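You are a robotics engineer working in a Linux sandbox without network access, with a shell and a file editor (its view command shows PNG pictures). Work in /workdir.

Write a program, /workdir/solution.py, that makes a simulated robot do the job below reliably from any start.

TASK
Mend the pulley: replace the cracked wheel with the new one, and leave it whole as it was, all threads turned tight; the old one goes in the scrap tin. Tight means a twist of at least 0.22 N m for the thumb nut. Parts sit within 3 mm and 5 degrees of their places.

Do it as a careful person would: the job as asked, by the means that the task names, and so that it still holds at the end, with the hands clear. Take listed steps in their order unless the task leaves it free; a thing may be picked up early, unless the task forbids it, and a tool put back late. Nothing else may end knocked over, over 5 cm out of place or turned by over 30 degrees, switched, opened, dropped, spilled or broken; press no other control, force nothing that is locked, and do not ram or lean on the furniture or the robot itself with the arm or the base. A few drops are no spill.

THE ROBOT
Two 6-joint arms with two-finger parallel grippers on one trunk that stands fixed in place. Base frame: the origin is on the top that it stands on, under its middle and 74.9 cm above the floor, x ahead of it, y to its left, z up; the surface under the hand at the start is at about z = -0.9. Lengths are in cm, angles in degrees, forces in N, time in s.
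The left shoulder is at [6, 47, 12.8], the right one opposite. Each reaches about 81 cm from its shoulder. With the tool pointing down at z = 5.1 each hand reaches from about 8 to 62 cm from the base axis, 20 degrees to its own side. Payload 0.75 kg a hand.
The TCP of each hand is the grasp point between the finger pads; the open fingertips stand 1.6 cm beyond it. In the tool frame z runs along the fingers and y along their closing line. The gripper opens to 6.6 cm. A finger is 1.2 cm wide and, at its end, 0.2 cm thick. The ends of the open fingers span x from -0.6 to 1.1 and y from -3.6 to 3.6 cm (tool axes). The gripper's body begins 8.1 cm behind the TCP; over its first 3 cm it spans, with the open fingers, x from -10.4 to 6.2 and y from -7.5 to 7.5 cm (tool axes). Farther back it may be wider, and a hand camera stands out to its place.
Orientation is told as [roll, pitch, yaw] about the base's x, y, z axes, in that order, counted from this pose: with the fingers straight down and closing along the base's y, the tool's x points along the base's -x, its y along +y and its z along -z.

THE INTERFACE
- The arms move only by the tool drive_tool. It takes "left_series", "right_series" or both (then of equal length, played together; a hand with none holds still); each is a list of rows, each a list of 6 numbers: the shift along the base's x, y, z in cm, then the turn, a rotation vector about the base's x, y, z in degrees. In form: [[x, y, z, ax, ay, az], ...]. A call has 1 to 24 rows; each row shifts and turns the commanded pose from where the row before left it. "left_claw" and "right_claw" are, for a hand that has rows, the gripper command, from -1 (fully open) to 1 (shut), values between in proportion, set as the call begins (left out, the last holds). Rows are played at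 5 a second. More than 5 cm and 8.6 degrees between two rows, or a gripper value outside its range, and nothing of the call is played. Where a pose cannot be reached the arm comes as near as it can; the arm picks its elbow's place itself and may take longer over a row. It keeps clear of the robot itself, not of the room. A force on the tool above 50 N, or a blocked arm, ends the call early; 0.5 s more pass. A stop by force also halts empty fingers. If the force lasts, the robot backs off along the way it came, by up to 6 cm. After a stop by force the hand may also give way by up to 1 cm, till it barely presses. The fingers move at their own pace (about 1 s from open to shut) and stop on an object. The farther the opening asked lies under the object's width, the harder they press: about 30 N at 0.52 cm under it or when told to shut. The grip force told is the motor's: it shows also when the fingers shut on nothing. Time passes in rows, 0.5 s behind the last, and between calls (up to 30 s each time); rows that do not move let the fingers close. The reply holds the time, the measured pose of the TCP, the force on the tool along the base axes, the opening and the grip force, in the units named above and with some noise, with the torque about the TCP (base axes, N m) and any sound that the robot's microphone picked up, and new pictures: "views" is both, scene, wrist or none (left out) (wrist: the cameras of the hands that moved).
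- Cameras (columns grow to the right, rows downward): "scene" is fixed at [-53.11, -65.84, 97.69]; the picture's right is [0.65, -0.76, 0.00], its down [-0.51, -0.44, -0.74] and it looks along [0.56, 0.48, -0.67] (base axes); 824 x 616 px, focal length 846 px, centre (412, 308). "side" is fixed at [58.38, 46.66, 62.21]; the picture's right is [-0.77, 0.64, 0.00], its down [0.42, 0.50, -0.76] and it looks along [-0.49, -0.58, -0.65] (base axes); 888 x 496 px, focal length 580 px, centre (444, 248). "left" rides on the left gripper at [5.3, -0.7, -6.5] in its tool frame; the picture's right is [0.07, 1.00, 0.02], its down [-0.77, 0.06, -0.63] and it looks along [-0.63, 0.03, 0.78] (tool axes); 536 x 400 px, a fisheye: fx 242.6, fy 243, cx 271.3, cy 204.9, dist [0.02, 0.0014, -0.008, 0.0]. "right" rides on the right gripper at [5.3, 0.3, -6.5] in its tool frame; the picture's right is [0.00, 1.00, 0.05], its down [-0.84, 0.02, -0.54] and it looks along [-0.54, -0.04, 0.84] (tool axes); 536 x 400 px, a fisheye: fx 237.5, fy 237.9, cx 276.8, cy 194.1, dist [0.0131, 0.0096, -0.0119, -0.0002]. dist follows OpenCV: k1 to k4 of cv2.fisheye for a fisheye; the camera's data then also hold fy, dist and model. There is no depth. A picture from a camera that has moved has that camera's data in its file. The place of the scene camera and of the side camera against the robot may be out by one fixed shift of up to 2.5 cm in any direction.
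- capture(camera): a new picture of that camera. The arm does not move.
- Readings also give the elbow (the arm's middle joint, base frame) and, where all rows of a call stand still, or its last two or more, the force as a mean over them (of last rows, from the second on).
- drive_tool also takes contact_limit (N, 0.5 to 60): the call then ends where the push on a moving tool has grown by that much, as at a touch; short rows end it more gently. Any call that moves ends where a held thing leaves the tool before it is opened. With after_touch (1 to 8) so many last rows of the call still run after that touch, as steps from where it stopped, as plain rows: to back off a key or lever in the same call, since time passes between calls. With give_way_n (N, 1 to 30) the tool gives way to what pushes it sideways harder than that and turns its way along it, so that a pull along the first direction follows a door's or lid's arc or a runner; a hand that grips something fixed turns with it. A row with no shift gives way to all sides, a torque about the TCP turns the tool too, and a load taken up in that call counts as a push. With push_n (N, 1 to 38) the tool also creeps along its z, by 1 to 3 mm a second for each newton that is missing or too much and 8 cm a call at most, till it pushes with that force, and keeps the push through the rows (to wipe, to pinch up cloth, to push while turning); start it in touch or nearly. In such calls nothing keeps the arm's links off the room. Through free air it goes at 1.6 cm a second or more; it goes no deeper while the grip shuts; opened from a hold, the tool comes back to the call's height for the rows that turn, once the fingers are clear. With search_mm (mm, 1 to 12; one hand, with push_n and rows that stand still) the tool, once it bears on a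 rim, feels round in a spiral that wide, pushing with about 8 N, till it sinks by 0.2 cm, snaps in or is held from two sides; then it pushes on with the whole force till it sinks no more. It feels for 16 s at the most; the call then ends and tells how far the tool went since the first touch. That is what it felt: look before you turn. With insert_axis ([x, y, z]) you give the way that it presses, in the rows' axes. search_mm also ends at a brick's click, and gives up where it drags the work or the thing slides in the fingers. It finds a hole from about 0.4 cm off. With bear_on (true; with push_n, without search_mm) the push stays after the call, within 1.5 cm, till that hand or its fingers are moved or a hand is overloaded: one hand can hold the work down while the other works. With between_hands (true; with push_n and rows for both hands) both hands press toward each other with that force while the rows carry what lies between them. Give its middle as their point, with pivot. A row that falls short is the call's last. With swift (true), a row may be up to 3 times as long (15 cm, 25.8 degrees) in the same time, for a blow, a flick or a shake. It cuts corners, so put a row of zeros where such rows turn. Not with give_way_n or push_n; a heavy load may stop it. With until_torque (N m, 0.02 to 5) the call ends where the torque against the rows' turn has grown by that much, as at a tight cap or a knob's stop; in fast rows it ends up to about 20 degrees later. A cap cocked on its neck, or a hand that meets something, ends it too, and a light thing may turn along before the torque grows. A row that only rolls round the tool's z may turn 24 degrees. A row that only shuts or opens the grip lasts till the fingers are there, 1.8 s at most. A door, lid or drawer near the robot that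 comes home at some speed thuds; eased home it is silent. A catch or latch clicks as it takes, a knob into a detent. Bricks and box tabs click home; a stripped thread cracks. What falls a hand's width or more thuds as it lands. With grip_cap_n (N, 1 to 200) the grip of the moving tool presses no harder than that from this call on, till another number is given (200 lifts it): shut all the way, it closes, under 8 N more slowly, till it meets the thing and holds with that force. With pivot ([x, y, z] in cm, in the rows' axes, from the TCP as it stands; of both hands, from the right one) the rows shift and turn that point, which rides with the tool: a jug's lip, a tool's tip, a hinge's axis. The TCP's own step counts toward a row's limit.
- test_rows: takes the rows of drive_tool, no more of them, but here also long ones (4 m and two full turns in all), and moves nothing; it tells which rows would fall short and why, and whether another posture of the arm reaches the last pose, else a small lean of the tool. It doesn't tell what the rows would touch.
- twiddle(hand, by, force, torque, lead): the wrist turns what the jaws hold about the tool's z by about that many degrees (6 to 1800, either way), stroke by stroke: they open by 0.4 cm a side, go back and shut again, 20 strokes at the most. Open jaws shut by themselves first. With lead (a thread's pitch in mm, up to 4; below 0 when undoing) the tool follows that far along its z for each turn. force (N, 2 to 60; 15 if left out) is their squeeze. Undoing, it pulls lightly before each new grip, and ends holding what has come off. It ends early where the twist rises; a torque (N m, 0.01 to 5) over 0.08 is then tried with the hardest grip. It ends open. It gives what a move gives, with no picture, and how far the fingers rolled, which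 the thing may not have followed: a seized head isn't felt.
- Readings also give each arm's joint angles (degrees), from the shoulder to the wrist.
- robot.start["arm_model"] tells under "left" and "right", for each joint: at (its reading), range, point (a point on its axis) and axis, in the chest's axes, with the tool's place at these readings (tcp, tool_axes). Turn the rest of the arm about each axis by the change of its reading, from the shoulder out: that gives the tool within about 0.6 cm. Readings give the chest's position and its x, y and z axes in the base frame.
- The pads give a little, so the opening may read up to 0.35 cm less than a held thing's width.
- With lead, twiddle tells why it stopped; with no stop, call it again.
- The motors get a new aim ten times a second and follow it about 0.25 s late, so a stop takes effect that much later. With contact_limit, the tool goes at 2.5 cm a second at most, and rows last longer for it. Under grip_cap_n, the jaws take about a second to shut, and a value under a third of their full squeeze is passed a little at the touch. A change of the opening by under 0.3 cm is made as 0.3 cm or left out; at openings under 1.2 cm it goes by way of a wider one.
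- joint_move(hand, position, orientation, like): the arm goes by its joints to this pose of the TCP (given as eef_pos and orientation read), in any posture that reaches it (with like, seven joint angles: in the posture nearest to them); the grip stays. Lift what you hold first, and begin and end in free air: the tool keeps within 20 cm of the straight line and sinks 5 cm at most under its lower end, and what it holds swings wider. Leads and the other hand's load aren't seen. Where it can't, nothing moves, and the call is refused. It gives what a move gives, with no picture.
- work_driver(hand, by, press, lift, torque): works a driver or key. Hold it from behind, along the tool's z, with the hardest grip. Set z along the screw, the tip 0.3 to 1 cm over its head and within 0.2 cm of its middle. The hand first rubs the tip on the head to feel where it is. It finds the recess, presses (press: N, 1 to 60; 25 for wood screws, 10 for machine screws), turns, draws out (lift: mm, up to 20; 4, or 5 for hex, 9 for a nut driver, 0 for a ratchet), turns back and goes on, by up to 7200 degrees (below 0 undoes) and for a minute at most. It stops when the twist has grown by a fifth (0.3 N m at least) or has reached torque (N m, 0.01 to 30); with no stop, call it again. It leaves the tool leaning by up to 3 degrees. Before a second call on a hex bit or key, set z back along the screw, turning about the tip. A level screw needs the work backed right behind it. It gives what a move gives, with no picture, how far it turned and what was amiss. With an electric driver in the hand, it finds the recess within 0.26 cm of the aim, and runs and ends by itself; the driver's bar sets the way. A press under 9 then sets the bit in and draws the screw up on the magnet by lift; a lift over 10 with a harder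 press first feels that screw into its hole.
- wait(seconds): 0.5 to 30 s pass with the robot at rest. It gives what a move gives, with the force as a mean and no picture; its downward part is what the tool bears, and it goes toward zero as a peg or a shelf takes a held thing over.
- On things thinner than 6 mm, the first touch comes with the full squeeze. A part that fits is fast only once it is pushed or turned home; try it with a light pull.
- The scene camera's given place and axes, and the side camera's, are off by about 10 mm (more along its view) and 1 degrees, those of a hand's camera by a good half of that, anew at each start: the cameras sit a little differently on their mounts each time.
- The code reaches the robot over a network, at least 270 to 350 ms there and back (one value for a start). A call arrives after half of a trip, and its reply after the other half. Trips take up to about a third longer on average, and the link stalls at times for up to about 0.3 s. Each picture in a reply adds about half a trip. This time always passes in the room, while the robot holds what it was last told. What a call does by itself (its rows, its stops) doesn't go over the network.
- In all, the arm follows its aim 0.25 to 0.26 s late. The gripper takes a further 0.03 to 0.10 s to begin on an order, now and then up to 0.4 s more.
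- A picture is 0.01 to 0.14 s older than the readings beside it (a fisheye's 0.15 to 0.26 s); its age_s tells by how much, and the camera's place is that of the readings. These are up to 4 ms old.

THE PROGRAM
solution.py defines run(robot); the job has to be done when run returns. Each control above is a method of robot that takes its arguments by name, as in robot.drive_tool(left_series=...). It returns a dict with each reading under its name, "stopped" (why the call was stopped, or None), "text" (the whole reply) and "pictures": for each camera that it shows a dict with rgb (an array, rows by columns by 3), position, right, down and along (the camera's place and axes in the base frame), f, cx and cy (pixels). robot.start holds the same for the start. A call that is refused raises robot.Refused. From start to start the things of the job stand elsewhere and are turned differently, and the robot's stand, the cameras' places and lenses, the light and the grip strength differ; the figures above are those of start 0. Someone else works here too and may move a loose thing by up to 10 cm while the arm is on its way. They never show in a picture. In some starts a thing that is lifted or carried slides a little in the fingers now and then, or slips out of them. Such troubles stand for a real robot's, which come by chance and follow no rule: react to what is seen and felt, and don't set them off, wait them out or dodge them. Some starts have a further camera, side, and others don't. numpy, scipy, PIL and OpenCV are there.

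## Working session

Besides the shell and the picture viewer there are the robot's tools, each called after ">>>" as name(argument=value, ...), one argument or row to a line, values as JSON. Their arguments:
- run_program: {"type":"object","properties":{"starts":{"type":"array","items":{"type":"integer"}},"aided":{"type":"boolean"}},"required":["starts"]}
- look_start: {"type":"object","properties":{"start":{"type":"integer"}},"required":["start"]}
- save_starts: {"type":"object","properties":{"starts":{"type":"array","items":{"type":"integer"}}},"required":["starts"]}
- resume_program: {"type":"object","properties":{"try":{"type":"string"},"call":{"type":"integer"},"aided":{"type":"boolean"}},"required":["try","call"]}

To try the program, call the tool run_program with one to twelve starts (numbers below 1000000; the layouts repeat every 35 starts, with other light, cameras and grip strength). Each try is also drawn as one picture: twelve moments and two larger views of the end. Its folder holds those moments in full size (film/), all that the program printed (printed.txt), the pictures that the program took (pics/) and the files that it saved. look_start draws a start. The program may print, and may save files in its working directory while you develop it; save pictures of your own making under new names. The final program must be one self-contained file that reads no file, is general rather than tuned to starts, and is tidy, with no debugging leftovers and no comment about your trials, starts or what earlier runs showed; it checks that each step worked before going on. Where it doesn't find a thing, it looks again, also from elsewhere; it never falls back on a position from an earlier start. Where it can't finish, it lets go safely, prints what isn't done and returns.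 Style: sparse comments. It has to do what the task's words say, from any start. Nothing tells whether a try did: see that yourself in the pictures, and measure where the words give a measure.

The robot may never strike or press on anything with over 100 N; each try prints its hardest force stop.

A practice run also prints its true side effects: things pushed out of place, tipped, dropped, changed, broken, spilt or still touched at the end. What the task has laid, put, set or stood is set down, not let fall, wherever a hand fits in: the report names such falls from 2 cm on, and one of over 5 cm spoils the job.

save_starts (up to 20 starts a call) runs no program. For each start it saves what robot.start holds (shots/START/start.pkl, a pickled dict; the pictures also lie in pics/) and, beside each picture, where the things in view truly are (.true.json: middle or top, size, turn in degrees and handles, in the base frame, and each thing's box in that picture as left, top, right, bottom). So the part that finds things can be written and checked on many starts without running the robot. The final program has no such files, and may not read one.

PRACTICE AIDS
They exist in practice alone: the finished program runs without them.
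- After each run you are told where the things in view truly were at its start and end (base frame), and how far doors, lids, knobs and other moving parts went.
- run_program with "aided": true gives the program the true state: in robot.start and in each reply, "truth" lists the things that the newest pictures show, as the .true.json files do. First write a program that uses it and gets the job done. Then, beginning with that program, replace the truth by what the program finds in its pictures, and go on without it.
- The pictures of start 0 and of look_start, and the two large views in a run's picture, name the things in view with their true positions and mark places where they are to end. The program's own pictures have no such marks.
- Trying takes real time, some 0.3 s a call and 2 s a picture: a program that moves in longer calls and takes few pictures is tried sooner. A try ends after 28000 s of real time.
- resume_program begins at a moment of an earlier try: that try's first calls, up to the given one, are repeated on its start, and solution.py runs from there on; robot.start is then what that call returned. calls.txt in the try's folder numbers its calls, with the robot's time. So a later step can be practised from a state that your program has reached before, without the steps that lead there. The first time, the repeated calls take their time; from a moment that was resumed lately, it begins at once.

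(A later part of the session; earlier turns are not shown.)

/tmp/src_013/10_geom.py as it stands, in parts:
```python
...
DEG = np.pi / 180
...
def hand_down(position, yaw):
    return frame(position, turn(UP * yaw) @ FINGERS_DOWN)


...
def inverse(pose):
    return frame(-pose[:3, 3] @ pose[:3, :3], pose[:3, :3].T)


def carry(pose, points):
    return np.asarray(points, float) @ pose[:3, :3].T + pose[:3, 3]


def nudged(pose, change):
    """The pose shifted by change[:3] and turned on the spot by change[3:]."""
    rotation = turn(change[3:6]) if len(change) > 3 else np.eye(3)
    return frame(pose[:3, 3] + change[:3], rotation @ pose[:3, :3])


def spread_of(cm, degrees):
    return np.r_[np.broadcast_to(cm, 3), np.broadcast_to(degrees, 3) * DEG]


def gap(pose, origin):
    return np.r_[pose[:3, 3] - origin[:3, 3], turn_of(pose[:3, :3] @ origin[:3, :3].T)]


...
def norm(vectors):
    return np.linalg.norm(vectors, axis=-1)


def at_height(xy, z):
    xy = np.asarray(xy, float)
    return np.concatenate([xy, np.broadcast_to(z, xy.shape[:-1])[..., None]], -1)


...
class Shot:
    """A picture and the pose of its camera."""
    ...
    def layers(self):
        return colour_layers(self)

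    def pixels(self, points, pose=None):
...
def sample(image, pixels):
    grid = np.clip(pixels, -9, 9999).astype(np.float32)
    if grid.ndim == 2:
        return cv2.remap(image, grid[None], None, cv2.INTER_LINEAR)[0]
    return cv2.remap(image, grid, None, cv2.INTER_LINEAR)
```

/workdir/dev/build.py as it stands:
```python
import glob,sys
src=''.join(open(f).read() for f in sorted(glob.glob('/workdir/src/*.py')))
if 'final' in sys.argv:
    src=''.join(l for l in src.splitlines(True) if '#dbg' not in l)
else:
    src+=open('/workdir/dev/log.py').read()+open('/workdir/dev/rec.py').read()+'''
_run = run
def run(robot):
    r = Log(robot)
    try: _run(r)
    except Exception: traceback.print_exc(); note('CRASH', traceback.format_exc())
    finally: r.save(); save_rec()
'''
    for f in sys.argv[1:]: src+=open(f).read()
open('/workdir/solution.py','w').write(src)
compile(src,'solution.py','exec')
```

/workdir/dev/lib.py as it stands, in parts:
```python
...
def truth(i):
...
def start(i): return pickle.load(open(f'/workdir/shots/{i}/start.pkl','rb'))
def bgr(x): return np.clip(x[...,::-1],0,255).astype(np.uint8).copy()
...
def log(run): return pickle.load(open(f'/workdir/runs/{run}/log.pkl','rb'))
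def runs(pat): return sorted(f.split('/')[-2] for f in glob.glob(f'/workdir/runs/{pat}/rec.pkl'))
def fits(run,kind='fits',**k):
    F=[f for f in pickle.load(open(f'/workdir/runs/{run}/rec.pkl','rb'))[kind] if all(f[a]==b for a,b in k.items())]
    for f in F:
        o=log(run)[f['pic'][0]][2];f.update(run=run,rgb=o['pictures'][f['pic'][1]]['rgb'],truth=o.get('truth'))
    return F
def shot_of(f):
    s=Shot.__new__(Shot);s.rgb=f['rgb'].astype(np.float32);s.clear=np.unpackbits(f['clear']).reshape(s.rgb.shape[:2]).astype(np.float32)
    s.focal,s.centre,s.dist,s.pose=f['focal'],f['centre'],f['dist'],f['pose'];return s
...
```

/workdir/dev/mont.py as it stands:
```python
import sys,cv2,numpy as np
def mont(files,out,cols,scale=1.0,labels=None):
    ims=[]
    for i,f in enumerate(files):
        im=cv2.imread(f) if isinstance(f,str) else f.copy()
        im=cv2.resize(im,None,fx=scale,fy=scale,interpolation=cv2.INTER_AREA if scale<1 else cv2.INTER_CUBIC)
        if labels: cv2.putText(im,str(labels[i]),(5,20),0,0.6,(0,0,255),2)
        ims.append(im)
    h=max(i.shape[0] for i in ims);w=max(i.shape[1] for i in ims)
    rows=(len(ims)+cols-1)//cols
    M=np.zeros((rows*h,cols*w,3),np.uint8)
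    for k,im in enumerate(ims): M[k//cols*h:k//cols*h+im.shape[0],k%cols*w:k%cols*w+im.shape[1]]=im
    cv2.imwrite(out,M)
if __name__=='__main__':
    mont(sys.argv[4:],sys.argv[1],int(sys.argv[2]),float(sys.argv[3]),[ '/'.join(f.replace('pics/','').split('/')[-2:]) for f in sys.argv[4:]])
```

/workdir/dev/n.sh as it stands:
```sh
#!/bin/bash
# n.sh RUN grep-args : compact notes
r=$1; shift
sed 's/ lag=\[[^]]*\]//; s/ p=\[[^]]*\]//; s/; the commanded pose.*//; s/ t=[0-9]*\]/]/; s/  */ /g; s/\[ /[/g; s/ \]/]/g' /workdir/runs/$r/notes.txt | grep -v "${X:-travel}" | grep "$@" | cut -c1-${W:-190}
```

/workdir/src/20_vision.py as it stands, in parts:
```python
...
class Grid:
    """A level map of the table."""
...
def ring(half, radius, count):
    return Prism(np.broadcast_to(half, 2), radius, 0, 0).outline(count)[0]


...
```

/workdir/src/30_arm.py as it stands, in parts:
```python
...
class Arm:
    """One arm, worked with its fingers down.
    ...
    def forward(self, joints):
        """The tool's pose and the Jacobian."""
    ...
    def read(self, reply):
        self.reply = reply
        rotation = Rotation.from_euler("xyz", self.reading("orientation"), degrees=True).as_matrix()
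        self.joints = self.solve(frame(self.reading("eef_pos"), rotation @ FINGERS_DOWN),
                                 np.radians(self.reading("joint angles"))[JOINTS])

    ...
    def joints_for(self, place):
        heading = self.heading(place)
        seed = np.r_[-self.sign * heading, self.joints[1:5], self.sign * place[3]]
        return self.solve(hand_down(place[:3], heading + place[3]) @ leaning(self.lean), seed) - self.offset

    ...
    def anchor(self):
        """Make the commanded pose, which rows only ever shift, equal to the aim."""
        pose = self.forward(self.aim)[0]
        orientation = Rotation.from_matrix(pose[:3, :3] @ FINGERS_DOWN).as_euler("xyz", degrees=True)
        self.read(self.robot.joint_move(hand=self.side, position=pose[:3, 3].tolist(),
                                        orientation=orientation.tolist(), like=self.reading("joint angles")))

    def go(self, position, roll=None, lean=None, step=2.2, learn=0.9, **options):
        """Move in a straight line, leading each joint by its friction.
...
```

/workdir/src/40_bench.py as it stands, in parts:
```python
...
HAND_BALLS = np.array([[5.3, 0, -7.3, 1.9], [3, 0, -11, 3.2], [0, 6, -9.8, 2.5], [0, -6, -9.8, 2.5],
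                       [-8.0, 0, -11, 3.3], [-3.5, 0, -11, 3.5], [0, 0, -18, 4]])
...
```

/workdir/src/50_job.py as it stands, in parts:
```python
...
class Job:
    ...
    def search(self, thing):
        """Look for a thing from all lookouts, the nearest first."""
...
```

```bash
cd /workdir && cat dev/tin.py; cat > /tmp/a.py <<'E'
exec(open('/workdir/dev/lib.py').read())
ims=[];lab=[]
for f in fits('014_start20','shots'):
    if f['pic'][0] in (395,397):
        s=shot_of(f);ims.append(bgr(s.rgb*(0.6+0.4*s.clear[...,None])));lab.append(f['pic'][0])
        ims.append(bgr(np.dstack([s.layers[n]*127+128 for n in('steel','table','glint')])));lab.append('r=steel g=table b=glint')
mont(ims,'/tmp/m.png',2,labels=lab)
E
python /tmp/a.py
```

```text
exec(open('/workdir/dev/lib.py').read())
def rimlayer(shot):
    light=np.log(cv2.GaussianBlur(shot.rgb[...,0],(0,0),0.8)+8)
    top=cv2.morphologyEx(light,cv2.MORPH_TOPHAT,np.ones((9,9),np.uint8))
    return (2*ramp(cv2.dilate(top,np.ones((5,5),np.uint8)),0.08,0.25)-1).astype(np.float32)
rows=[("steel",[2.7],ring((5.3,3.9),1.0,36)),("steel",[2.7],ring((3.5,2.2),1.0,16)),("table",[0,2.7],ring((7.1,5.6),1.2,44)),("table",[2.7],ring((5.7,4.2),1.0,36)),("rim",[2.7],ring((6.1,4.65),1.2,60)),("steel",[2.7],ring((7.3,5.8),1.2,44)),("wood",[2.7],ring((5.7,4.2),1.0,36))]
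W=[(.7,.3,1,0,0,0,0),(1,0,1,-.5,0,-.5,0),(1,0,1,-.5,1,-.5,0),(1,0,1,0,1,0,0),(1,0,.6,0,.6,-.6,0)]
G=Grid((-14,50),(-46,46),0.5);out=[]
for r in runs(sys.argv[1]):
    S=fits(r,'shots',masked=True);T0=[t for t in log(r)[0][2]['truth'] if t['name']=='pulley strap'][0]
    for f in S[:5]+S[5::5]:
        shot=shot_of(f);shot.layers['rim']=rimlayer(shot);z=f['bench'][2,3]
        tin=next(t for i in range(f['pic'][0],-1,-1) for t in log(r)[i][2].get('truth',[]) if t['name']=='scrap tin')
        p=level([*(np.array(tin.get('centre',tin.get('top')))[:2]+f['bench'][:2,3]-T0['centre'][:2]),z],tin['yaw']*DEG)
        vis=sample(shot.clear,shot.pixels(carry(p,at_height(Tin.body.outline(40)[0],2.7)))).mean()
        maps=[np.max([G.view(shot,shot.layers[n],z+h) for h in hs],0) for n,hs,_ in rows]
        M=np.array([[G.mean_over(m,o,y) for m,(_,_,o) in zip(maps,rows)] for y in np.arange(0,180,6)*DEG])
        near=norm(G.xy-p[:2,3])<1.6;far=norm(G.xy-p[:2,3])>3
        sc=[np.tensordot(w,M,(0,1)).max(0)/np.abs(w).sum() for w in W]
        out.append([int(r.split('start')[1]),f['pic'][0],vis,norm(shot.pose[:2,3]-p[:2,3]),*[s[near].max() for s in sc],*[s[far].max() for s in sc]])
out=np.array(out);np.save('/tmp/tin.npy',out);n=len(W)
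good=(out[:,2]>0.9)&(out[:,3]<22)
print(good.sum(),len(out));print('hit min',np.sort(out[good,4:4+n],0)[:4].T,'median',np.median(out[good,4:4+n],0));print('false max',np.sort(out[:,4+n:],0)[-4:].T)
print('margin',np.sort(out[good,4:4+n]-out[good,4+n:],0)[:4].T)
```

View /tmp/m.png

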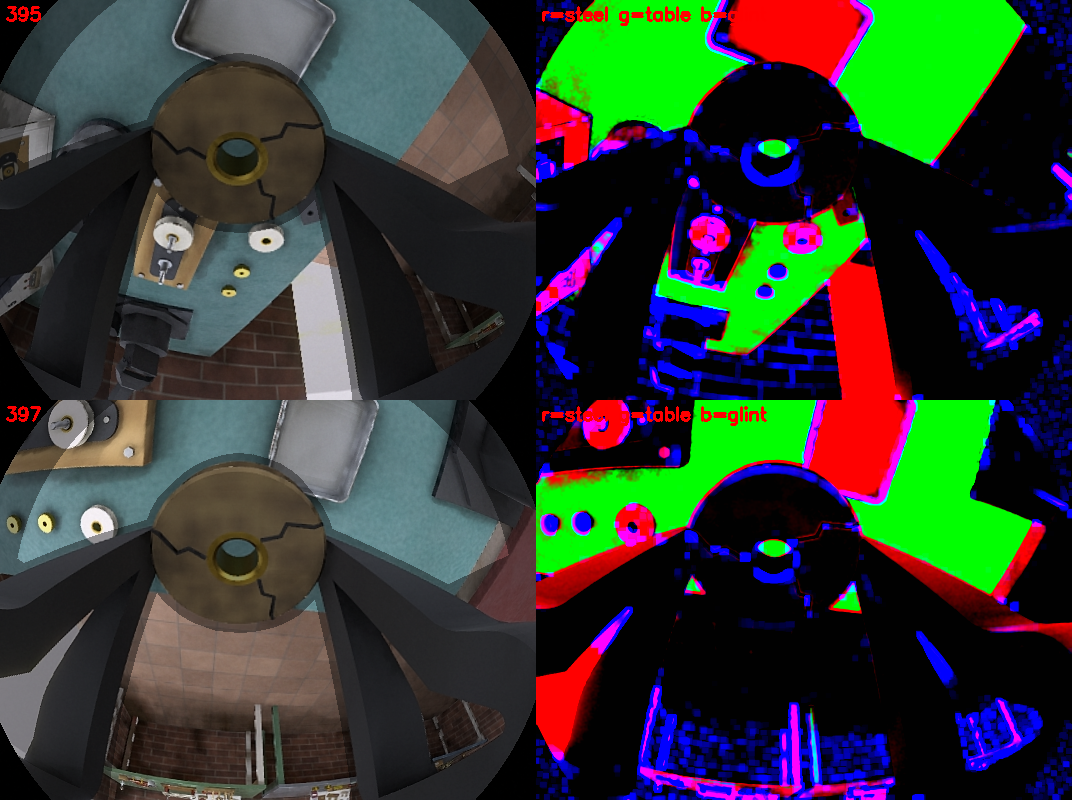

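```bash
cd /workdir && X=zzz dev/n.sh 014_start24 -A32 "STEP put the cracked" | cut -c1-170; python - <<'E'
exec(open('/workdir/dev/lib.py').read())
m=start(24)['arm_model']['left'];print(m['range'],np.array(m['point']),m['at'],m['tcp'])
for i in range(35):
    T=truth(i)
    for n in('scrap tin','new'):
        c=np.array(T[n]['centre'][:2]);d=min(norm(c-[6,47]),norm(c-[6,-47]))
        if d<24 or d>48: print(i,n,c,round(d,1))
E
```

```text
[192] STEP put the cracked wheel in the tin
[192] best_yaw cracked wheel [15.15 -7.6 4.48 0.12] 0.47
[193] travel right [29.81 -11.07 12.52 -0.31] [15.11 -7.9 12.52 0.12] 4.06
[195] bearings 0.91 [-0.01 -0.04 -0.01 -0.03 -0.01 0.01]
[195] travel right [15.11 -7.9 12.52 0.12] [15.15 -7.6 12.52 0.12] 4.88
[198] close_on cracked wheel [0.61] [15.11 -7.9 2.68] [-0.08 -0.04 -0.02 -0. 0. -0.]
[210] down [-0.04 -0.1 0.] roll=6.8 F=[-1.4, 1.5, 3.9] Tz=0.04 w=6.58 g=0.0 
[211] shut [-0.03 -0.08 0.] 5.98 roll=6.6 F=[-0.5, -0.7, -0.1] Tz=-0.01 w=5.89 g=33.2 
[213] grasp cracked wheel 0.82 [0.21 -0.02 1.8] [0.22 -0. 1.86] [-0.89 -0.08] 0.00
[213] grasp cracked wheel 0.68 [0.22 -0. 1.86] [0.17 -0. 1.91] [-0.02 -0.14] 0.00
[213] lay_down cracked wheel [25.74 3.22 0.43 1.83] 0.86
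[213] travel right [15.15 -7.6 12.52 0.12] [25.74 3.22 12.52 1.83] 2.84
[215] grasp cracked wheel 0.76 [0.17 -0. 1.91] [0.21 -0. 1.88] [-0.65 0.1] 0.00
[215] grasp cracked wheel 0.71 [0.21 -0. 1.88] [0.18 -0. 1.9] [-0.03 0.16] -0.00
[228] set_down cracked wheel -0.31 roll=105.1 F=[0.6, 2.5, 8.1] Tz=0.05 w=5.89 g=33.2 
[231] travel right [25.67 3.31 12.52 1.83] [20. -35. 24. -0.71] 2.79
[232] best_yaw cracked wheel [26.02 3.02 0.1 0.51] 0.56
[233] travel left [20. 35. 24. 0.71] [26.02 3.02 12.52 0.51] 4.44
[235] recognise cracked wheel 0.82 0.86 [26.27 3.7 -1.48] [26.04 3.6 -1.57] -0.00
[237] close_on cracked wheel [0.94] [26.04 3.6 -1.57] [-0.05 0.02 -0.12 0. 0. 0.]
[249] down [0.17 0.08 0.07] roll=28.6 F=[-0.4, -0.7, 2.6] Tz=-0.03 w=6.61 g=0.0 
[250] shut [0.15 0.11 0.04] 5.98 roll=28.6 F=[-1.1, 4.7, 0.0] Tz=0.01 w=5.83 g=32.9 
[252] grasp cracked wheel 0.90 [0.35 -0.18 1.84] [0.46 -0. 1.76] [-0.94 0.02] -0.00
[252] grasp cracked wheel 0.90 [0.46 -0. 1.76] [0.42 0.02 1.79] [-0.02 -0.26] 0.00
[252] travel left [26.22 3.44 12.52 0.5] [9.99 27.36 18.52 0.] 6.05
[254] recognise scrap tin 0.50 0.89 [9.1 30.88 -1.48] [9.03 31.06 -1.75] 6.36
[254] best_yaw cracked wheel [8.85 30.68 0.61 -0.59] 1.15
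[254] travel left [9.99 27.36 18.52 0.] [8.85 30.68 12.52 -0.59] 2.57
[256] grasp cracked wheel 0.85 [0.42 0.02 1.79] [0.42 0.02 1.81] [-0.28 -0.09] 0.00
[256] grasp cracked wheel 0.82 [0.42 0.02 1.81] [0.4 0.02 1.83] [-0.02 0.01] 0.00
[264] TROUBLE the left arm was held up on its way
[267] TROUBLE the left arm was held up on its way
[268] travel left [9.4 30.02 15.19 -0.59] [9.78 27.13 18.52 0.] 3.32
[[-175.0, 175.0], [-104.0, 70.0], [0.0, 0.0], [2.0, 178.0], [-175.0, 175.0], [-105.0, 126.0], [-175.0, 175.0]] [[ 6.   47.   -4.8 ]
 [ 6.   47.    0.  ]
 [ 6.   47.    0.  ]
 [ 6.01 47.   30.59]
 [21.93 37.9  38.58]
 [29.89 33.35 42.57]
 [29.71 33.46 32.1 ]] [29.74, -11.21, 0.01, 77.67, -0.02, 114.65, 29.67] [29.56, 33.55, 22.6]
0 scrap tin [ 14.3 -25.1] 23.4
3 new [28.9 -4. ] 48.7
8 scrap tin [  1.6 -25.8] 21.7
15 scrap tin [ 14.8 -28.4] 20.6
24 scrap tin [ 8.4 31.3] 15.9
26 scrap tin [  5.7 -28.8] 18.2
33 scrap tin [16.7 27.8] 22.0
```

```bash
cd /workdir && python - <<'E'
exec(open('/workdir/dev/lib.py').read())
L=log('014_start24')
for i in range(254,269):
    n,k,o=L[i];R=np.array(k['left_series'])
    print(i,len(R),R.sum(0),o['left_eef_pos'],o['left_orientation'],o['left_joint angles'],o['left_force'],*[l for l in o['text'].split('\n') if not l.startswith(('left_','right_','chest','time','left joints','right joints'))])
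class R: start=start(24)
a=Arm(R,'left')
for d in (13,14,15,16,17,18,19,20,22):
    print(d,*[(a.joints_for(np.array([6,47-d,z,0]))/DEG)[[1,2,4]].round() for z in (0.3,3,6,9,13,19,24)])
E
```

```text
254 2 [0. 0. 0. 0. 0. 0.] [9.92, 28.3, 18.97] [0.5, -0.6, -81.6] [78.6, -32.3, 0.0, 126.9, -0.5, 84.8, -2.9] [0.1, -4.5, 0.5]
255 5 [ -1.04   2.94  -6.51   0.69  -0.65 -35.25] [8.9, 31.31, 12.62] [0.8, -0.1, -116.0] [80.3, -36.8, 0.0, 141.9, -0.7, 74.4, -35.6] [1.7, -4.7, 1.5]
256 2 [0. 0. 0. 0. 0. 0.] [8.88, 31.32, 12.6] [0.8, -0.1, -116.1] [80.3, -36.8, 0.0, 141.9, -0.7, 74.4, -35.6] [2.1, -4.8, 2.6]
257 5 [ 0.41  0.29 -7.54  1.71  0.38  1.39] [9.16, 31.64, 5.17] [0.3, 0.9, -116.2] [79.3, -28.1, 0.0, 152.5, -0.9, 56.2, -36.4] [-0.1, -0.1, 1.9]
258 2 [-0.16 -0.2  -0.21 -0.06  0.12 -0.46] [9.03, 31.6, 4.87] [-0.3, 1.1, -116.1] [79.4, -27.1, 0.0, 152.5, -0.5, 55.7, -36.5] [-2.0, 1.4, 0.7]
259 2 [-0.04 -0.11 -0.33 -0.18 -0.05 -0.27] [9.08, 31.38, 4.61] [-0.2, 0.9, -116.2] [79.4, -26.3, 0.0, 152.6, -0.5, 54.6, -36.5] [2.5, -0.9, 2.0]
260 2 [-0.12  0.01 -0.36 -0.11 -0.05 -0.3 ] [9.02, 31.32, 4.46] [0.1, 0.8, -116.5] [79.9, -26.2, 0.0, 152.9, -0.7, 53.9, -36.2] [3.4, -1.4, 2.0]
261 1 [-0.12  0.04 -0.43 -0.04  0.02 -0.26] [9.03, 31.32, 4.44] [0.2, 0.8, -116.5] [79.9, -26.2, 0.0, 152.9, -0.8, 53.8, -36.2] [1.8, -1.5, 2.4] left hand out of reach, approached as far as the arm can: row 1 (row 1: the arm would meet the robot's body; short by 0.4 cm and 0.0 degrees)
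262 1 [-0.16  0.05 -0.54 -0.03  0.05 -0.29] [9.03, 31.32, 4.44] [0.2, 0.8, -116.5] [79.9, -26.2, 0.0, 152.9, -0.8, 53.8, -36.2] [3.0, -0.9, 2.3] left hand out of reach, approached as far as the arm can: row 1 (row 1: the arm would meet the robot's body; short by 0.6 cm and 0.0 degrees)
263 7 [-0.16  0.16 -2.34 -0.03  0.08 -0.16] [9.03, 31.32, 4.44] [0.2, 0.8, -116.5] [79.9, -26.2, 0.0, 152.9, -0.8, 53.8, -36.2] [1.5, -1.4, 2.2] left hand out of reach, approached as far as the arm can: row 1 (row 1: the arm would meet the robot's body; short by 0.6 cm and 0.0 degrees)
264 5 [ 0.37 -0.54  2.99 -0.84 -0.32  0.9 ] [9.1, 31.35, 6.85] [-0.1, 1.0, -116.1] [79.5, -29.8, 0.0, 149.8, -0.6, 60.9, -36.4] [-1.0, 0.1, -4.9]
265 3 [0. 0. 0. 0. 0. 0.] [9.1, 31.35, 6.9] [0.0, 0.9, -116.1] [79.5, -29.9, 0.0, 149.7, -0.6, 61.0, -36.4] [-0.9, -1.3, -5.8]
266 10 [ 0.09 -0.39  8.36 -1.02 -0.11  0.13] [9.36, 30.78, 15.15] [0.7, 0.0, -115.6] [79.1, -36.6, 0.0, 136.8, -0.6, 79.4, -36.5] [-0.5, -0.2, -5.1]
267 3 [ 0.29 -0.49  2.24  0.07  0.04  0.71] [9.59, 30.27, 17.52] [0.8, -0.1, -115.0] [78.6, -36.2, 0.0, 132.1, -0.6, 83.6, -36.4] [-2.0, 3.9, -4.7]
268 3 [0. 0. 0. 0. 0. 0.] [9.6, 30.27, 17.54] [0.8, -0.1, -115.0] [78.6, -36.2, 0.0, 132.0, -0.6, 83.6, -36.4] [-2.0, 4.5, -3.6]
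13 [-25. 163.  42.] [-31. 160.  52.] [-37. 156.  61.] [-41. 151.  70.] [-44. 145.  79.] [-45. 134.  91.] [-44. 123. 100.]
14 [-22. 161.  41.] [-29. 158.  51.] [-34. 154.  60.] [-38. 150.  68.] [-41. 143.  78.] [-43. 133.  90.] [-42. 123.  99.]
15 [-20. 159.  41.] [-26. 156.  50.] [-32. 153.  59.] [-36. 149.  67.] [-39. 142.  77.] [-41. 131.  89.] [-40. 122.  98.]
16 [-17. 157.  40.] [-24. 155.  49.] [-29. 151.  58.] [-33. 147.  66.] [-36. 141.  76.] [-38. 130.  88.] [-38. 121.  97.]
17 [-15. 156.  40.] [-21. 153.  48.] [-27. 150.  57.] [-31. 146.  65.] [-34. 140.  75.] [-36. 129.  87.] [-36. 119.  97.]
18 [-13. 154.  40.] [-19. 151.  48.] [-24. 148.  56.] [-28. 144.  64.] [-32. 138.  74.] [-34. 128.  86.] [-34. 118.  96.]
19 [-11. 152.  40.] [-17. 150.  48.] [-22. 146.  56.] [-26. 143.  64.] [-30. 137.  73.] [-32. 127.  85.] [-32. 117.  95.]
20 [-10. 150.  40.] [-15. 148.  47.] [-20. 145.  55.] [-24. 141.  63.] [-27. 135.  72.] [-30. 125.  85.] [-30. 116.  94.]
22 [ -6. 146.  40.] [-11. 144.  47.] [-16. 141.  55.] [-20. 138.  62.] [-23. 132.  71.] [-26. 122.  84.] [-26. 113.  93.]
```

```bash
cd /workdir && cat > dev/e5.py <<'E'
import re
def _run(robot):
    arm=Arm(robot,'left');arm.go(np.array([14,22,24.]),0);arm.anchor()
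    first=True
    for hd,z in ((-85,0.5),(-85,5),(-50,0.5)):
      for lean in (0,15,30):
        row=[]
        for roll in (0,45,90,135,160):
            P=[arm.forward(arm.aim)[0]];D=np.arange(26,9,-0.75)
            for d in D:
                h=hd*DEG;p=hand_down([6+d*np.cos(h),47+d*np.sin(h),z],h+roll*DEG)
                p=nudged(p,np.r_[0,0,0,lean*DEG*np.array([-np.sin(h),np.cos(h),0])]);P.append(p)
            rows=np.array([gap(b,a) for a,b in zip(P,P[1:])])/spread_of(1,1)
            t=robot.test_rows(left_series=rows.tolist())['text']
            if first: print(t[:600]);first=False
            m=re.search(r'rows? (\d+)',t)
            row.append((float(D[int(m.group(1))-1]),'B' if 'body' in t else t[:150]) if m else None)
        print(hd,z,lean,row)
E
python dev/build.py dev/e5.py
```

```text
(no output)
```

>>> run_program(
  starts=[24],
  aided=true,
)

```text
start 24: the program ran to its end; ended at 20 s after 47 calls; force stops 0; side effects: none; picture: runs/016_start24/film.png
truly, at the start (base frame, cm): wheel middle [32.9, 26.4, -0.2], turned -118.0 degrees; wheel middle [15.6, 1.8, 4.0], turned 84.0 degrees; pulley strap middle [15.1, -2.9, 5.6], turned 84.0 degrees; thumb nut middle [14.6, -7.6, 6.9], turned 84.0 degrees; thumb nut middle [15.6, 1.8, 6.9], turned 84.0 degrees; cracked wheel middle [14.6, -7.6, 4.0], turned 84.0 degrees; scrap tin top [8.4, 31.3, -0.6], turned -173.0 degrees; scrap tin middle [8.4, 31.3, 0.4], turned -173.0 degrees
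truly, at the end (base frame, cm): wheel middle [32.9, 26.4, -0.2], turned -118.0 degrees; wheel middle [15.6, 1.8, 4.0], turned 84.0 degrees; pulley strap middle [15.1, -2.9, 5.6], turned 84.0 degrees; thumb nut middle [14.6, -7.6, 6.9], turned 84.0 degrees; thumb nut middle [15.6, 1.8, 6.9], turned 84.0 degrees; cracked wheel middle [14.6, -7.6, 4.0], turned 84.0 degrees; scrap tin top [8.4, 31.3, -0.6], turned -173.0 degrees; scrap tin middle [8.4, 31.3, 0.4], turned -173.0 degrees; leaflet middle [-19.8, 11.9, 12.8], turned 84.0 degrees
left hand would fall short: row 14, 15, 16, 17, 18, 19, 20, 21, 22, 23 (row 14: the arm would meet the robot's body; short by 0.6 cm and 0.0 degrees; no clear posture reaches the last pose from here)
-85 0.5 0 [(16.25, 'B'), (15.5, 'B'), (17.75, 'B'), (16.25, 'B'), (16.25, 'B')]
-85 0.5 15 [(13.25, 'B'), (14.0, 'B'), (14.75, 'B'), (14.75, 'B'), (13.25, 'B')]
-85 0.5 30 [(10.25, 'B'), (12.5, 'B'), (14.0, 'B'), (13.25, 'B'), (11.75, 'B')]
-85 5 0 [(11.75, 'B'), (14.75, 'B'), (16.25, 'B'), (16.25, 'B'), (14.0, 'B')]
-85 5 15 [(11.75, 'B'), (13.25, 'B'), (14.75, 'B'), (14.75, 'B'), (12.5, 'B')]
-85 5 30 [(11.75, 'B'), (12.5, 'B'), (14.0, 'B'), (13.25, 'B'), (12.5, 'B')]
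-50 0.5 0 [(17.0, 'B'), (17.0, 'B'), (18.5, 'B'), (16.25, 'B'), (26.0, 'left hand would fall short: row 1, 2, 3, 4, 5, 6, 7, 8, 9, 10, 11, 12, 13, 14, 15, 16, 17, 18, 19, 20, 21, 22, 23 (row 1: joint 6 at its end (1 is at ')]
-50 0.5 15 [(11.75, 'B'), (15.5, 'B'), (15.5, 'B'), (14.75, 'B'), (26.0, 'left hand would fall short: row 1, 2, 3, 4, 5, 6, 7, 8, 9, 10, 11, 12, 13, 14, 15, 16, 17, 18, 19, 20, 21, 22, 23 (row 1: joint 6 at its end (1 is at ')]
-50 0.5 30 [(11.0, 'B'), (14.0, 'B'), (14.75, 'B'), (12.5, 'B'), (26.0, 'left hand would fall short: row 1, 2, 3, 4, 5, 6, 7, 8, 9, 10, 11, 12, 13, 14, 15, 16, 17, 18, 19, 20, 21, 22, 23 (row 1: joint 6 at its end (1 is at ')]
```

```bash
cd /workdir && cat > dev/moved.py <<'E'
exec(open('/workdir/dev/lib.py').read())
for r in runs(sys.argv[1]):
    last={}
    for i,(n,k,o) in enumerate(log(r)):
        for t in o.get('truth',[]):
            if t['name'] in sys.argv[2:]:
                key=t['name'],'centre' in t;c=np.array(t.get('centre',t.get('top')))
                if key in last and norm(c-last[key][1])>0.15: print(r,t['name'],last[key][0],'->',i,last[key][1],c)
                last[key]=(i,c)
E
python dev/moved.py '01[34]_*' leaflet 'scrap tin'
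```

```text
013_start0 scrap tin 240 -> 241 [ 14.4 -25.   -0.6] [ 14.5 -24.8  -0.6]
013_start0 scrap tin 240 -> 241 [ 14.4 -25.    0.4] [ 14.5 -24.8   0.4]
013_start0 scrap tin 306 -> 307 [ 14.5 -24.8  -0.6] [ 14.5 -24.6  -0.6]
013_start0 scrap tin 306 -> 307 [ 14.5 -24.8   0.4] [ 14.5 -24.6   0.4]
013_start0 scrap tin 438 -> 439 [ 14.6 -24.5  -0.6] [ 14.7 -24.3  -0.6]
013_start0 scrap tin 438 -> 439 [ 14.6 -24.5   0.4] [ 14.7 -24.3   0.4]
013_start0 scrap tin 570 -> 571 [ 14.8 -24.1  -0.6] [ 14.8 -23.9  -0.6]
013_start0 scrap tin 570 -> 571 [ 14.8 -24.1   0.4] [ 14.8 -23.9   0.4]
013_start0 scrap tin 702 -> 703 [ 15.  -23.7  -0.6] [ 15.1 -23.5  -0.6]
013_start0 scrap tin 702 -> 703 [ 15.  -23.7   0.4] [ 15.1 -23.5   0.4]
013_start3 scrap tin 319 -> 320 [ 31.9 -17.   -0.1] [ 32.  -17.6  -0.1]
013_start3 scrap tin 319 -> 320 [ 31.9 -17.    0.9] [ 32.  -17.6   0.9]
013_start3 scrap tin 338 -> 339 [ 32.1 -17.4  -0.1] [ 32.  -16.9  -0.1]
013_start3 scrap tin 338 -> 339 [ 32.1 -17.4   0.9] [ 32.  -16.9   0.9]
013_start3 scrap tin 387 -> 388 [ 32.  -16.9  -0.1] [ 32.1 -17.4  -0.1]
013_start3 scrap tin 387 -> 388 [ 32.  -16.9   0.9] [ 32.1 -17.4   0.9]
013_start8 scrap tin 249 -> 250 [  1.6 -25.7   0.2] [  1.6 -25.5   0.2]
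013_start8 scrap tin 249 -> 250 [  1.6 -25.7   1.2] [  1.6 -25.5   1.2]
013_start8 scrap tin 480 -> 481 [  1.6 -25.2   0.2] [  1.5 -25.    0.2]
013_start8 scrap tin 480 -> 481 [  1.6 -25.2   1.2] [  1.5 -25.    1.2]
013_start8 scrap tin 545 -> 546 [  1.5 -24.9   0.2] [  1.5 -24.7   0.2]
013_start8 scrap tin 545 -> 546 [  1.5 -24.9   1.2] [  1.5 -24.7   1.2]
013_start8 scrap tin 614 -> 615 [  1.8 -24.5   0.2] [  2.  -24.5   0.2]
013_start8 scrap tin 614 -> 615 [  1.8 -24.5   1.2] [  2.  -24.5   1.2]
013_start8 scrap tin 616 -> 617 [  2.1 -24.4   0.2] [  2.3 -24.4   0.2]
013_start8 scrap tin 616 -> 617 [  2.1 -24.4   1.2] [  2.3 -24.4   1.2]
014_start0 scrap tin 399 -> 400 [ 14.3 -25.   -0.6] [ 14.4 -24.8  -0.6]
014_start0 scrap tin 399 -> 400 [ 14.3 -25.    0.4] [ 14.4 -24.8   0.4]
014_start0 leaflet 520 -> 521 [45.6  1.  12.6] [45.8  1.1 12.6]
014_start2 leaflet 201 -> 202 [40.6  0.8 11.7] [40.7  0.6 11.7]
014_start2 leaflet 209 -> 210 [40.8  0.5 11.7] [40.8  0.3 11.7]
014_start5 leaflet 91 -> 92 [42.6  5.6 13.1] [42.7  5.3 13.1]
014_start5 leaflet 92 -> 93 [42.7  5.3 13.1] [43.   5.1 13.1]
014_start5 leaflet 95 -> 96 [43.1  5.1 13.1] [43.3  5.  13.1]
014_start8 scrap tin 248 -> 249 [  1.6 -25.6   0.2] [  1.5 -25.4   0.2]
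014_start8 scrap tin 248 -> 249 [  1.6 -25.6   1.2] [  1.5 -25.4   1.2]
```

```bash
cd /workdir && X=zzz dev/n.sh 014_start0 "^\[\(4[5-9]\|5[0-2]\)[0-9]\]" | cut -c1-150; dev/n.sh 014_start0 "lay_down\|set_down";  dev/n.sh 014_start2 "lay_down"; dev/n.sh 014_start5 "lay_down"
```

```text
[452] sunk new wheel [0.04 0.12 -0.14] roll=9.2 F=[-0.3, 2.4, 15.0] Tz=0.04 w=5.68 g=29.9 
[456] seated new wheel 0.94 [0.04 0.02 -0.05 -1.12 0.13 0.]
[456] STEP put the strap back
[456] travel right [17.96 -3.81 12.92 0.16] [20. -35. 24. -0.71] 4.44
[457] best_yaw strap [30.5 20.14 0.59 -0.07] 3.21
[458] travel left [20. 35. 24. 0.71] [30.5 20.14 12.92 -0.07] 4.44
[460] recognise strap 1.00 0.99 [30.51 20.27 -1.08] [30.37 20.48 -1.13] 128.66
[462] close_on strap [0.02] [30.37 20.48 -1.13] [-0.09 0.01 -0.02 0. 0. -0.15]
[462] TROUBLE the strap is not seen under the hand
[463] best_yaw strap [30.56 20.24 0.67 -0.07] 3.35
[464] travel left [30.93 20.58 12.92 -0.07] [30.56 20.24 12.92 -0.07] 10.93
[466] recognise strap 0.96 0.92 [35.37 26.08 -1.08] [35.64 25.97 -1.1] 128.53
[466] best_yaw strap [35.83 25.73 0.7 -0.28] 1.32
[467] travel left [30.56 20.24 12.92 -0.07] [35.83 25.73 12.92 -0.28] 8.33
[469] recognise strap 1.00 1.00 [35.54 26.17 -1.08] [35.59 26.06 -1.16] 128.66
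[471] close_on strap [0.96] [35.59 26.06 -1.16] [-0.03 -0.05 -0.05 0. 0. -0.26]
[481] down [-0.08 -0.16 0.13] roll=-16.1 F=[1.0, -1.0, 1.8] Tz=-0.02 w=4.8 g=0.0 
[482] shut [-0.06 -0.16 0.08] 3.27 roll=-16.0 F=[1.8, -2.0, 0.2] Tz=-0.05 w=3.28 g=29.7 
[484] grasp strap 0.91 [0.39 0.14 1.88] [0.36 -0. 1.9] [-0.63 -0.32] 0.25
[484] best_yaw strap [18.36 0.06 6.62 -0.37] 0.51
[484] travel left [35.75 25.78 12.92 -0.28] [18.91 4.94 12.92 -0.41] 4.30
[486] bearings 0.90 [0. 0.2 -0. -0.04 0.01 0.03]
[488] grasp strap 0.78 [0.36 -0. 1.9] [0.35 0. 1.91] [-0.34 -0.65] 0.18
[493] entry strap [-0.07 0.02 -0.07] roll=-20.9 F=[0.5, -0.8, 1.3] Tz=0.05 w=3.28 g=29.8 
[504] sunk strap [-0.03 0.04 -0.01] roll=-21.1 F=[0.5, -3.0, 11.4] Tz=0.01 w=3.28 g=30.1 
[508] seated strap 0.57 [0.02 -0.26 0.04 0.65 -0.6 0.33]
[508] STEP screw the first nut tight
[508] travel left [18.33 0.11 12.92 -0.37] [20. 35. 24. 0.71] 4.44
[509] best_yaw thumb nut [27.01 -19.75 1.12 -0.67] 2.72
[510] travel right [20. -35. 24. -0.71] [27.01 -19.75 12.92 -0.67] 4.44
[512] recognise thumb nut 1.00 1.00 [26.84 -19.87 -1.08] [26.95 -19.79 -1.04] -0.00
[514] close_on thumb nut [1. 0.67] [26.95 -19.79 -1.04] [-0.02 0.01 0.05 0. -0. 0.]
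[525] down [0.19 0.01 -0.03] roll=-38.8 F=[0.7, 1.5, 3.2] Tz=-0.06 w=4.6 g=0.1 
[526] shut [0.11 0.01 -0.06] 3.11 roll=-39.0 F=[-2.4, -0.5, -0.7] Tz=-0.02 w=3.0 g=29.7 
[528] grasp thumb nut 0.95 [0.18 0.01 2.09] [0.24 -0.01 2.15] [0.18 0.15] -0.02
[528] grasp thumb nut 0.95 [0.24 -0.01 2.15] [0.25 -0.01 2.15] [0. 0.16] -0.02
[528] stroke_range [-162. 162.] 2.03
[528] travel right [27.01 -19.76 12.92 -0.67] [17.9 -4.11 12.92 0.16] 4.30
[78] lay_down thumb nut [32.92 -29.01 0.97 -1.49] 3.56
[92] set_down thumb nut -0.01 roll=-85.6 F=[-4.1, -1.2, 17.4] Tz=0.1 w=3.04 g=30.0 
[156] lay_down thumb nut [32.93 -29.03 1.12 -1.48] 3.64
[171] set_down thumb nut -0.14 roll=-85.0 F=[0.0, -0.9, 19.3] Tz=0.05 w=3.0 g=30.6 
[236] lay_down thumb nut [26.67 -19.9 1.16 -1.03] 3.58
[250] set_down thumb nut 0.05 roll=-58.8 F=[-1.3, -0.2, 16.9] Tz=0.07 w=3.04 g=30.2 
[308] lay_down thumb nut [21. 18.63 1.05 -0.6] 3.53
[322] set_down thumb nut 0.01 roll=-34.5 F=[-1.5, 2.8, 17.5] Tz=-0.03 w=3.04 g=30.3 
[344] lay_down strap [30.39 20.35 0.87 -0.07] 3.50
[359] set_down strap -0.13 roll=-3.7 F=[-0.6, 0.2, 10.5] Tz=0.11 w=3.28 g=29.8 
[400] set_down cracked wheel 0.15 roll=-13.9 F=[-1.2, -3.1, 24.0] Tz=-0.03 w=5.72 g=29.8 
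[66] lay_down thumb nut [30.76 31.17 1.33 1.47] 3.81
[146] lay_down thumb nut [30.87 31.3 1.27 1.47] 3.87
[217] lay_down thumb nut [15.44 26.75 1.37 -0.32] 3.77
[276] lay_down thumb nut [24.59 23.49 1.43 1.02] 3.57
[312] lay_down strap [32.36 29.01 0.99 -0.07] 3.52
[72] lay_down thumb nut [31.45 35.34 0.75 -1.85] 1.96
[150] lay_down thumb nut [31.44 35.34 0.85 -1.85] 2.01
[219] lay_down thumb nut [24.95 1.08 0.76 -1.89] 3.83
[284] lay_down thumb nut [23.01 19.99 1. -2.06] 3.50
[320] lay_down strap [22.6 31.22 0.78 0.83] 3.90
[358] lay_down cracked wheel [22.41 -4.71 0.74 -0.23] 0.69
[440] lay_down new wheel [29.2 -1.73 0.68 2.12] 0.62
```

```bash
cd /workdir && python - <<'E'
exec(open('/workdir/dev/lib.py').read())
for r in ('014_start0','014_start2','014_start5'):
    last=None
    for i,(n,k,o) in enumerate(log(r)):
        for t in o.get('truth',[]):
            if t['name']=='leaflet':
                c=t['centre']+[t['yaw']]
                if c!=last: print(r,i,c,t['size'] if last is None else '',o['left_eef_pos'],o['left_orientation'],o['right_eef_pos'],o['right_orientation'])
                last=c
E
```

```text
014_start0 0 [45.5, 0.9, 12.6, -109.0] [42.9, 19.7, 27.1] [28.64, 2.18, 23.21] [1.2, 0.6, -0.4] [32.23, -31.01, 28.34] [-0.6, 0.9, 0.1]
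014_start0 520 [45.6, 1.0, 12.6, -108.0]  [19.72, 34.8, 24.55] [-1.7, -1.9, 0.2] [26.42, -20.78, 2.72] [-0.4, 1.9, 11.6]
014_start0 521 [45.8, 1.1, 12.6, -108.0]  [19.72, 34.81, 24.56] [-1.7, -1.9, 0.2] [26.55, -20.82, 2.45] [-0.4, 2.0, 11.1]
014_start0 522 [45.9, 1.1, 12.6, -108.0]  [19.72, 34.81, 24.56] [-1.7, -1.9, 0.2] [26.62, -20.81, 2.21] [-0.4, 1.9, 11.0]
014_start0 523 [46.0, 1.2, 12.6, -108.0]  [19.72, 34.81, 24.55] [-1.7, -1.9, 0.2] [26.62, -20.85, 1.94] [-0.4, 1.9, 10.9]
014_start0 524 [46.1, 1.2, 12.6, -107.0]  [19.72, 34.81, 24.55] [-1.7, -1.9, 0.2] [26.66, -20.73, 1.62] [-0.4, 1.9, 11.0]
014_start0 525 [46.2, 1.3, 12.6, -107.0]  [19.72, 34.81, 24.55] [-1.7, -1.9, 0.2] [26.7, -20.79, 1.36] [-0.4, 2.0, 10.9]
014_start2 0 [40.6, 0.8, 11.7, -78.0] [39.0, 17.9, 24.7] [27.2, 9.67, 28.82] [1.0, 0.7, -0.4] [32.08, -14.49, 23.77] [-1.0, 0.8, 0.5]
014_start2 202 [40.7, 0.6, 11.7, -78.0]  [29.82, 28.11, 5.26] [2.2, -0.6, -42.0] [19.86, -35.61, 24.69] [-0.3, -1.4, 3.2]
014_start2 208 [40.8, 0.5, 11.7, -78.0]  [29.42, 27.82, 3.35] [1.8, -1.2, -42.2] [19.86, -35.61, 24.69] [-0.3, -1.4, 3.2]
014_start2 210 [40.8, 0.3, 11.7, -78.0]  [29.48, 27.67, 2.89] [1.8, -1.1, -42.6] [19.86, -35.61, 24.69] [-0.3, -1.4, 3.2]
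014_start2 216 [40.8, 0.2, 11.7, -78.0]  [29.48, 28.0, 14.03] [2.4, -1.1, -42.3] [19.86, -35.62, 24.69] [-0.3, -1.4, 3.2]
014_start2 793 [40.9, 0.1, 11.7, -78.0]  [24.98, 22.48, 1.86] [0.9, -1.8, -16.0] [19.62, -35.48, 24.92] [0.0, -1.6, 2.8]
014_start2 794 [40.9, 0.0, 11.7, -78.0]  [24.99, 22.49, 1.62] [0.9, -1.8, -16.0] [19.62, -35.48, 24.92] [0.0, -1.6, 2.8]
014_start5 0 [42.6, 5.6, 13.1, -80.0] [44.5, 20.4, 28.1] [29.02, 20.35, 26.74] [0.9, 0.9, -0.3] [28.65, -1.35, 23.13] [-1.2, 0.7, 0.5]
014_start5 92 [42.7, 5.3, 13.1, -80.0]  [31.3, 34.48, 3.11] [2.1, 34.7, -127.6] [20.03, -34.8, 24.99] [2.2, -1.8, 2.0]
014_start5 93 [43.0, 5.1, 13.1, -80.0]  [31.5, 34.04, 2.1] [3.5, 35.3, -126.8] [20.03, -34.8, 24.99] [2.2, -1.8, 2.0]
014_start5 94 [43.0, 5.1, 13.1, -81.0]  [31.46, 34.01, 1.66] [3.8, 35.2, -127.2] [20.03, -34.8, 24.99] [2.2, -1.8, 2.0]
014_start5 95 [43.1, 5.1, 13.1, -81.0]  [31.41, 34.02, 1.38] [3.4, 35.4, -127.5] [20.03, -34.8, 24.99] [2.2, -1.8, 2.0]
014_start5 96 [43.3, 5.0, 13.1, -81.0]  [31.41, 33.99, 1.06] [3.4, 35.5, -127.6] [20.03, -34.8, 24.99] [2.2, -1.8, 2.0]
014_start5 97 [43.4, 5.0, 13.1, -81.0]  [31.42, 33.96, 0.71] [3.3, 35.5, -127.7] [20.03, -34.8, 24.99] [2.2, -1.8, 2.0]
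014_start5 98 [43.5, 5.0, 13.1, -81.0]  [31.39, 33.91, 0.43] [3.4, 35.4, -127.7] [20.03, -34.8, 24.99] [2.2, -1.8, 2.0]
014_start5 176 [43.6, 4.9, 13.1, -81.0]  [31.39, 34.04, 0.37] [3.3, 35.2, -126.5] [20.02, -34.81, 24.98] [2.2, -1.7, 2.0]
```

```bash
cd /workdir && cat > /tmp/a.py <<'E'
exec(open('/workdir/dev/lib.py').read())
ims=[]
for i in (0,2,5,9):
    S=start(i)
    class R: start=S
    for cam in ('scene','side'):
        if cam not in S['pictures']: continue
        sh=Shot(S['pictures'][cam])
        for side in ('left','right'):
            a=Arm(R,side);z=4
            im=cv2.resize(bgr(255*(sh.rgb/255)**0.55),None,fx=z,fy=z,interpolation=cv2.INTER_CUBIC)
            for b in HAND_BALLS:
                p=carry(a.pose,b[:3]);d=carry(inverse(sh.pose),p)[2]
                cv2.circle(im,tuple((sh.pixels(p)*z).astype(int).tolist()),int(b[3]/d*sh.focal[0]*z),(0,0,255),1)
            c=(sh.pixels(carry(a.pose,[-2,0,-9]))*z).astype(int);h=int(15/d*sh.focal[0]*z)
            if min(c)>h*0.7 and c[0]<im.shape[1]-h*0.7 and c[1]<im.shape[0]-h*.7:
                im=cv2.copyMakeBorder(im,h,h,h,h,0);ims.append(cv2.resize(im[c[1]:c[1]+2*h,c[0]:c[0]+2*h],(400,400),interpolation=cv2.INTER_AREA))
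print(len(ims));mont(ims[:8],'/tmp/m.png',4)
E
python /tmp/a.py
```

```text
12
```

View /tmp/m.png

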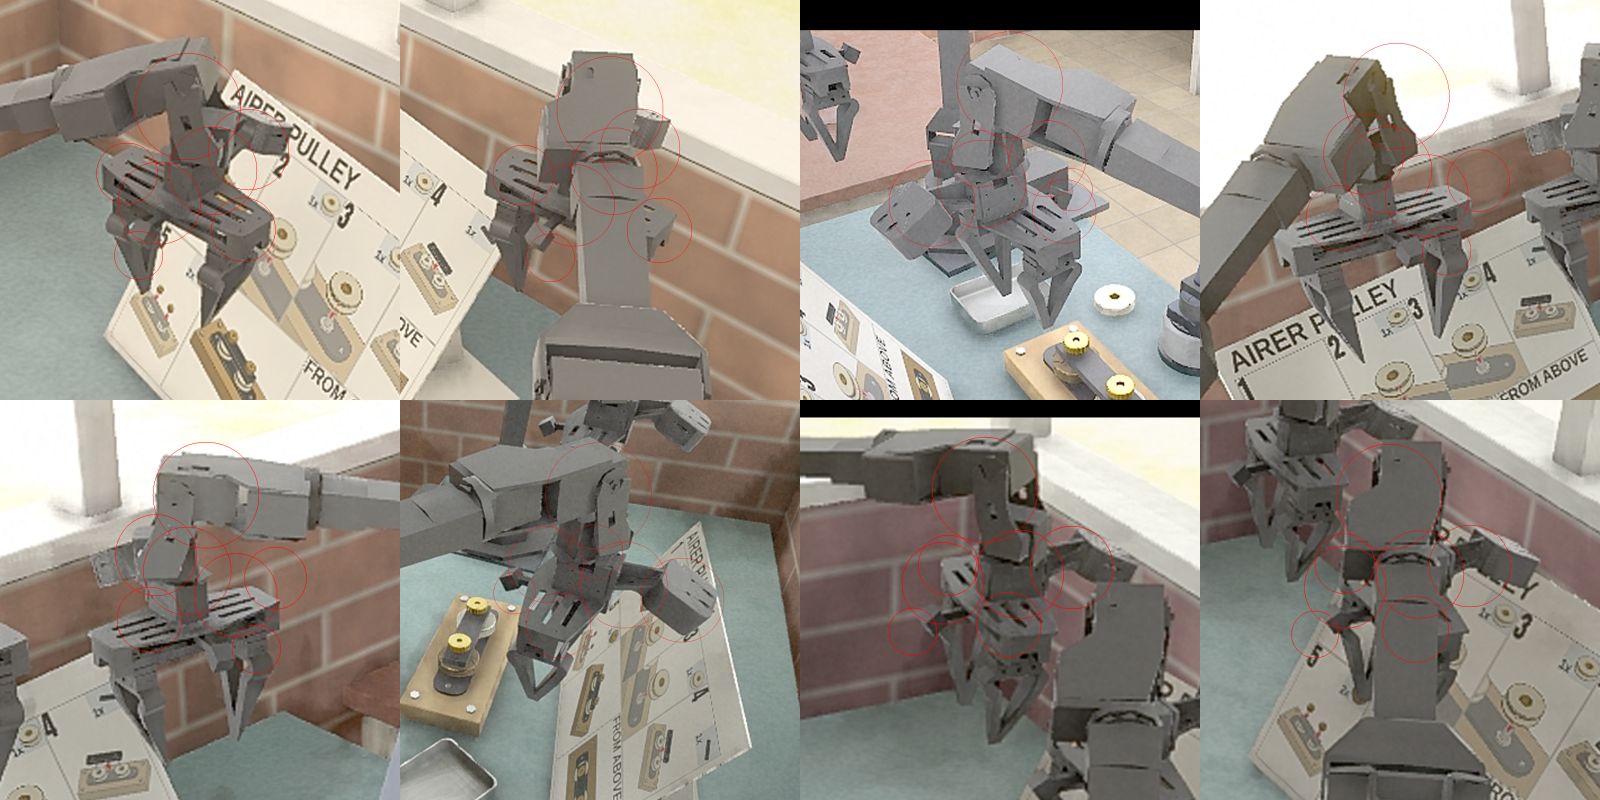

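```bash
cd /workdir && cp -r src /tmp/src_015 && cat > /tmp/a.py <<'E'
exec(open('/workdir/dev/lib.py').read())
res={}
for r in ('014_start24','014_start8','014_start0'):
    f=[f for f in fits(r,'shots',held='cracked wheel',masked=True)][0];s=shot_of(f);o=log(r)[f['pic'][0]][2];side=f['pic'][1]
    class R: start=log(r)[0][2]
    a=Arm(R,side);a.read(o);mount=inverse(a.pose)@s.pose
    for h in (20,24,28):
        s.pose=hand_down([0,0,h],0)@a.mount
        g=Grid((-14,10),(-24,24.1),2.0)
        v=np.array([[sample(s.clear,s.pixels(at_height(np.r_[ring(8,8,30),ring(5,5,20)]+xy,2.7))).mean() for xy in row] for row in g.xy])
        res.setdefault(h,[]).append(v)
print(g.xy[0,:,0])
for h in res:
    v=np.min(res[h],0);v=np.minimum(v,v[::-1]);print(h)
    for y,row in zip(g.xy[12:,0,1],v[12:]):
        if y in(0,8,12,14,16,20):print(y,row)
E
python /tmp/a.py
```

```text
[-14. -12. -10.  -8.  -6.  -4.  -2.   0.   2.   4.   6.   8.]
20
0.0 [0.36 0.44 0.48 0.52 0.56 0.57 0.6  0.52 0.39 0.24 0.   0.  ]
8.0 [0.34 0.42 0.56 0.63 0.72 0.68 0.68 0.58 0.48 0.38 0.3  0.21]
12.0 [0.31 0.4  0.48 0.58 0.74 0.84 0.81 0.66 0.55 0.44 0.36 0.32]
14.0 [0.27 0.36 0.44 0.54 0.67 0.82 0.84 0.78 0.6  0.52 0.41 0.37]
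16.0 [0.24 0.34 0.41 0.5  0.61 0.78 0.88 0.82 0.68 0.57 0.48 0.41]
20.0 [0.14 0.26 0.34 0.44 0.52 0.6  0.69 0.83 0.79 0.64 0.54 0.4 ]
24
0.0 [0.38 0.52 0.56 0.61 0.6  0.63 0.6  0.52 0.39 0.22 0.   0.  ]
8.0 [0.4  0.5  0.6  0.69 0.75 0.75 0.68 0.6  0.5  0.39 0.3  0.17]
12.0 [0.37 0.47 0.58 0.7  0.84 0.89 0.81 0.68 0.58 0.48 0.4  0.32]
14.0 [0.34 0.44 0.55 0.68 0.8  0.94 0.88 0.76 0.64 0.52 0.44 0.36]
16.0 [0.31 0.42 0.51 0.62 0.78 0.89 0.95 0.84 0.76 0.59 0.49 0.4 ]
20.0 [0.27 0.34 0.43 0.54 0.62 0.8  0.87 0.97 0.86 0.71 0.6  0.5 ]
28
0.0 [0.44 0.55 0.63 0.7  0.64 0.68 0.59 0.52 0.36 0.22 0.04 0.  ]
8.0 [0.45 0.56 0.66 0.78 0.78 0.76 0.65 0.59 0.52 0.41 0.3  0.16]
12.0 [0.44 0.54 0.64 0.8  0.88 0.88 0.78 0.72 0.6  0.52 0.42 0.32]
14.0 [0.42 0.52 0.62 0.78 0.88 0.93 0.87 0.77 0.65 0.54 0.48 0.39]
16.0 [0.4  0.48 0.6  0.74 0.86 1.   0.92 0.87 0.76 0.6  0.5  0.44]
20.0 [0.34 0.42 0.53 0.66 0.8  0.92 1.   1.   0.87 0.8  0.64 0.54]
```

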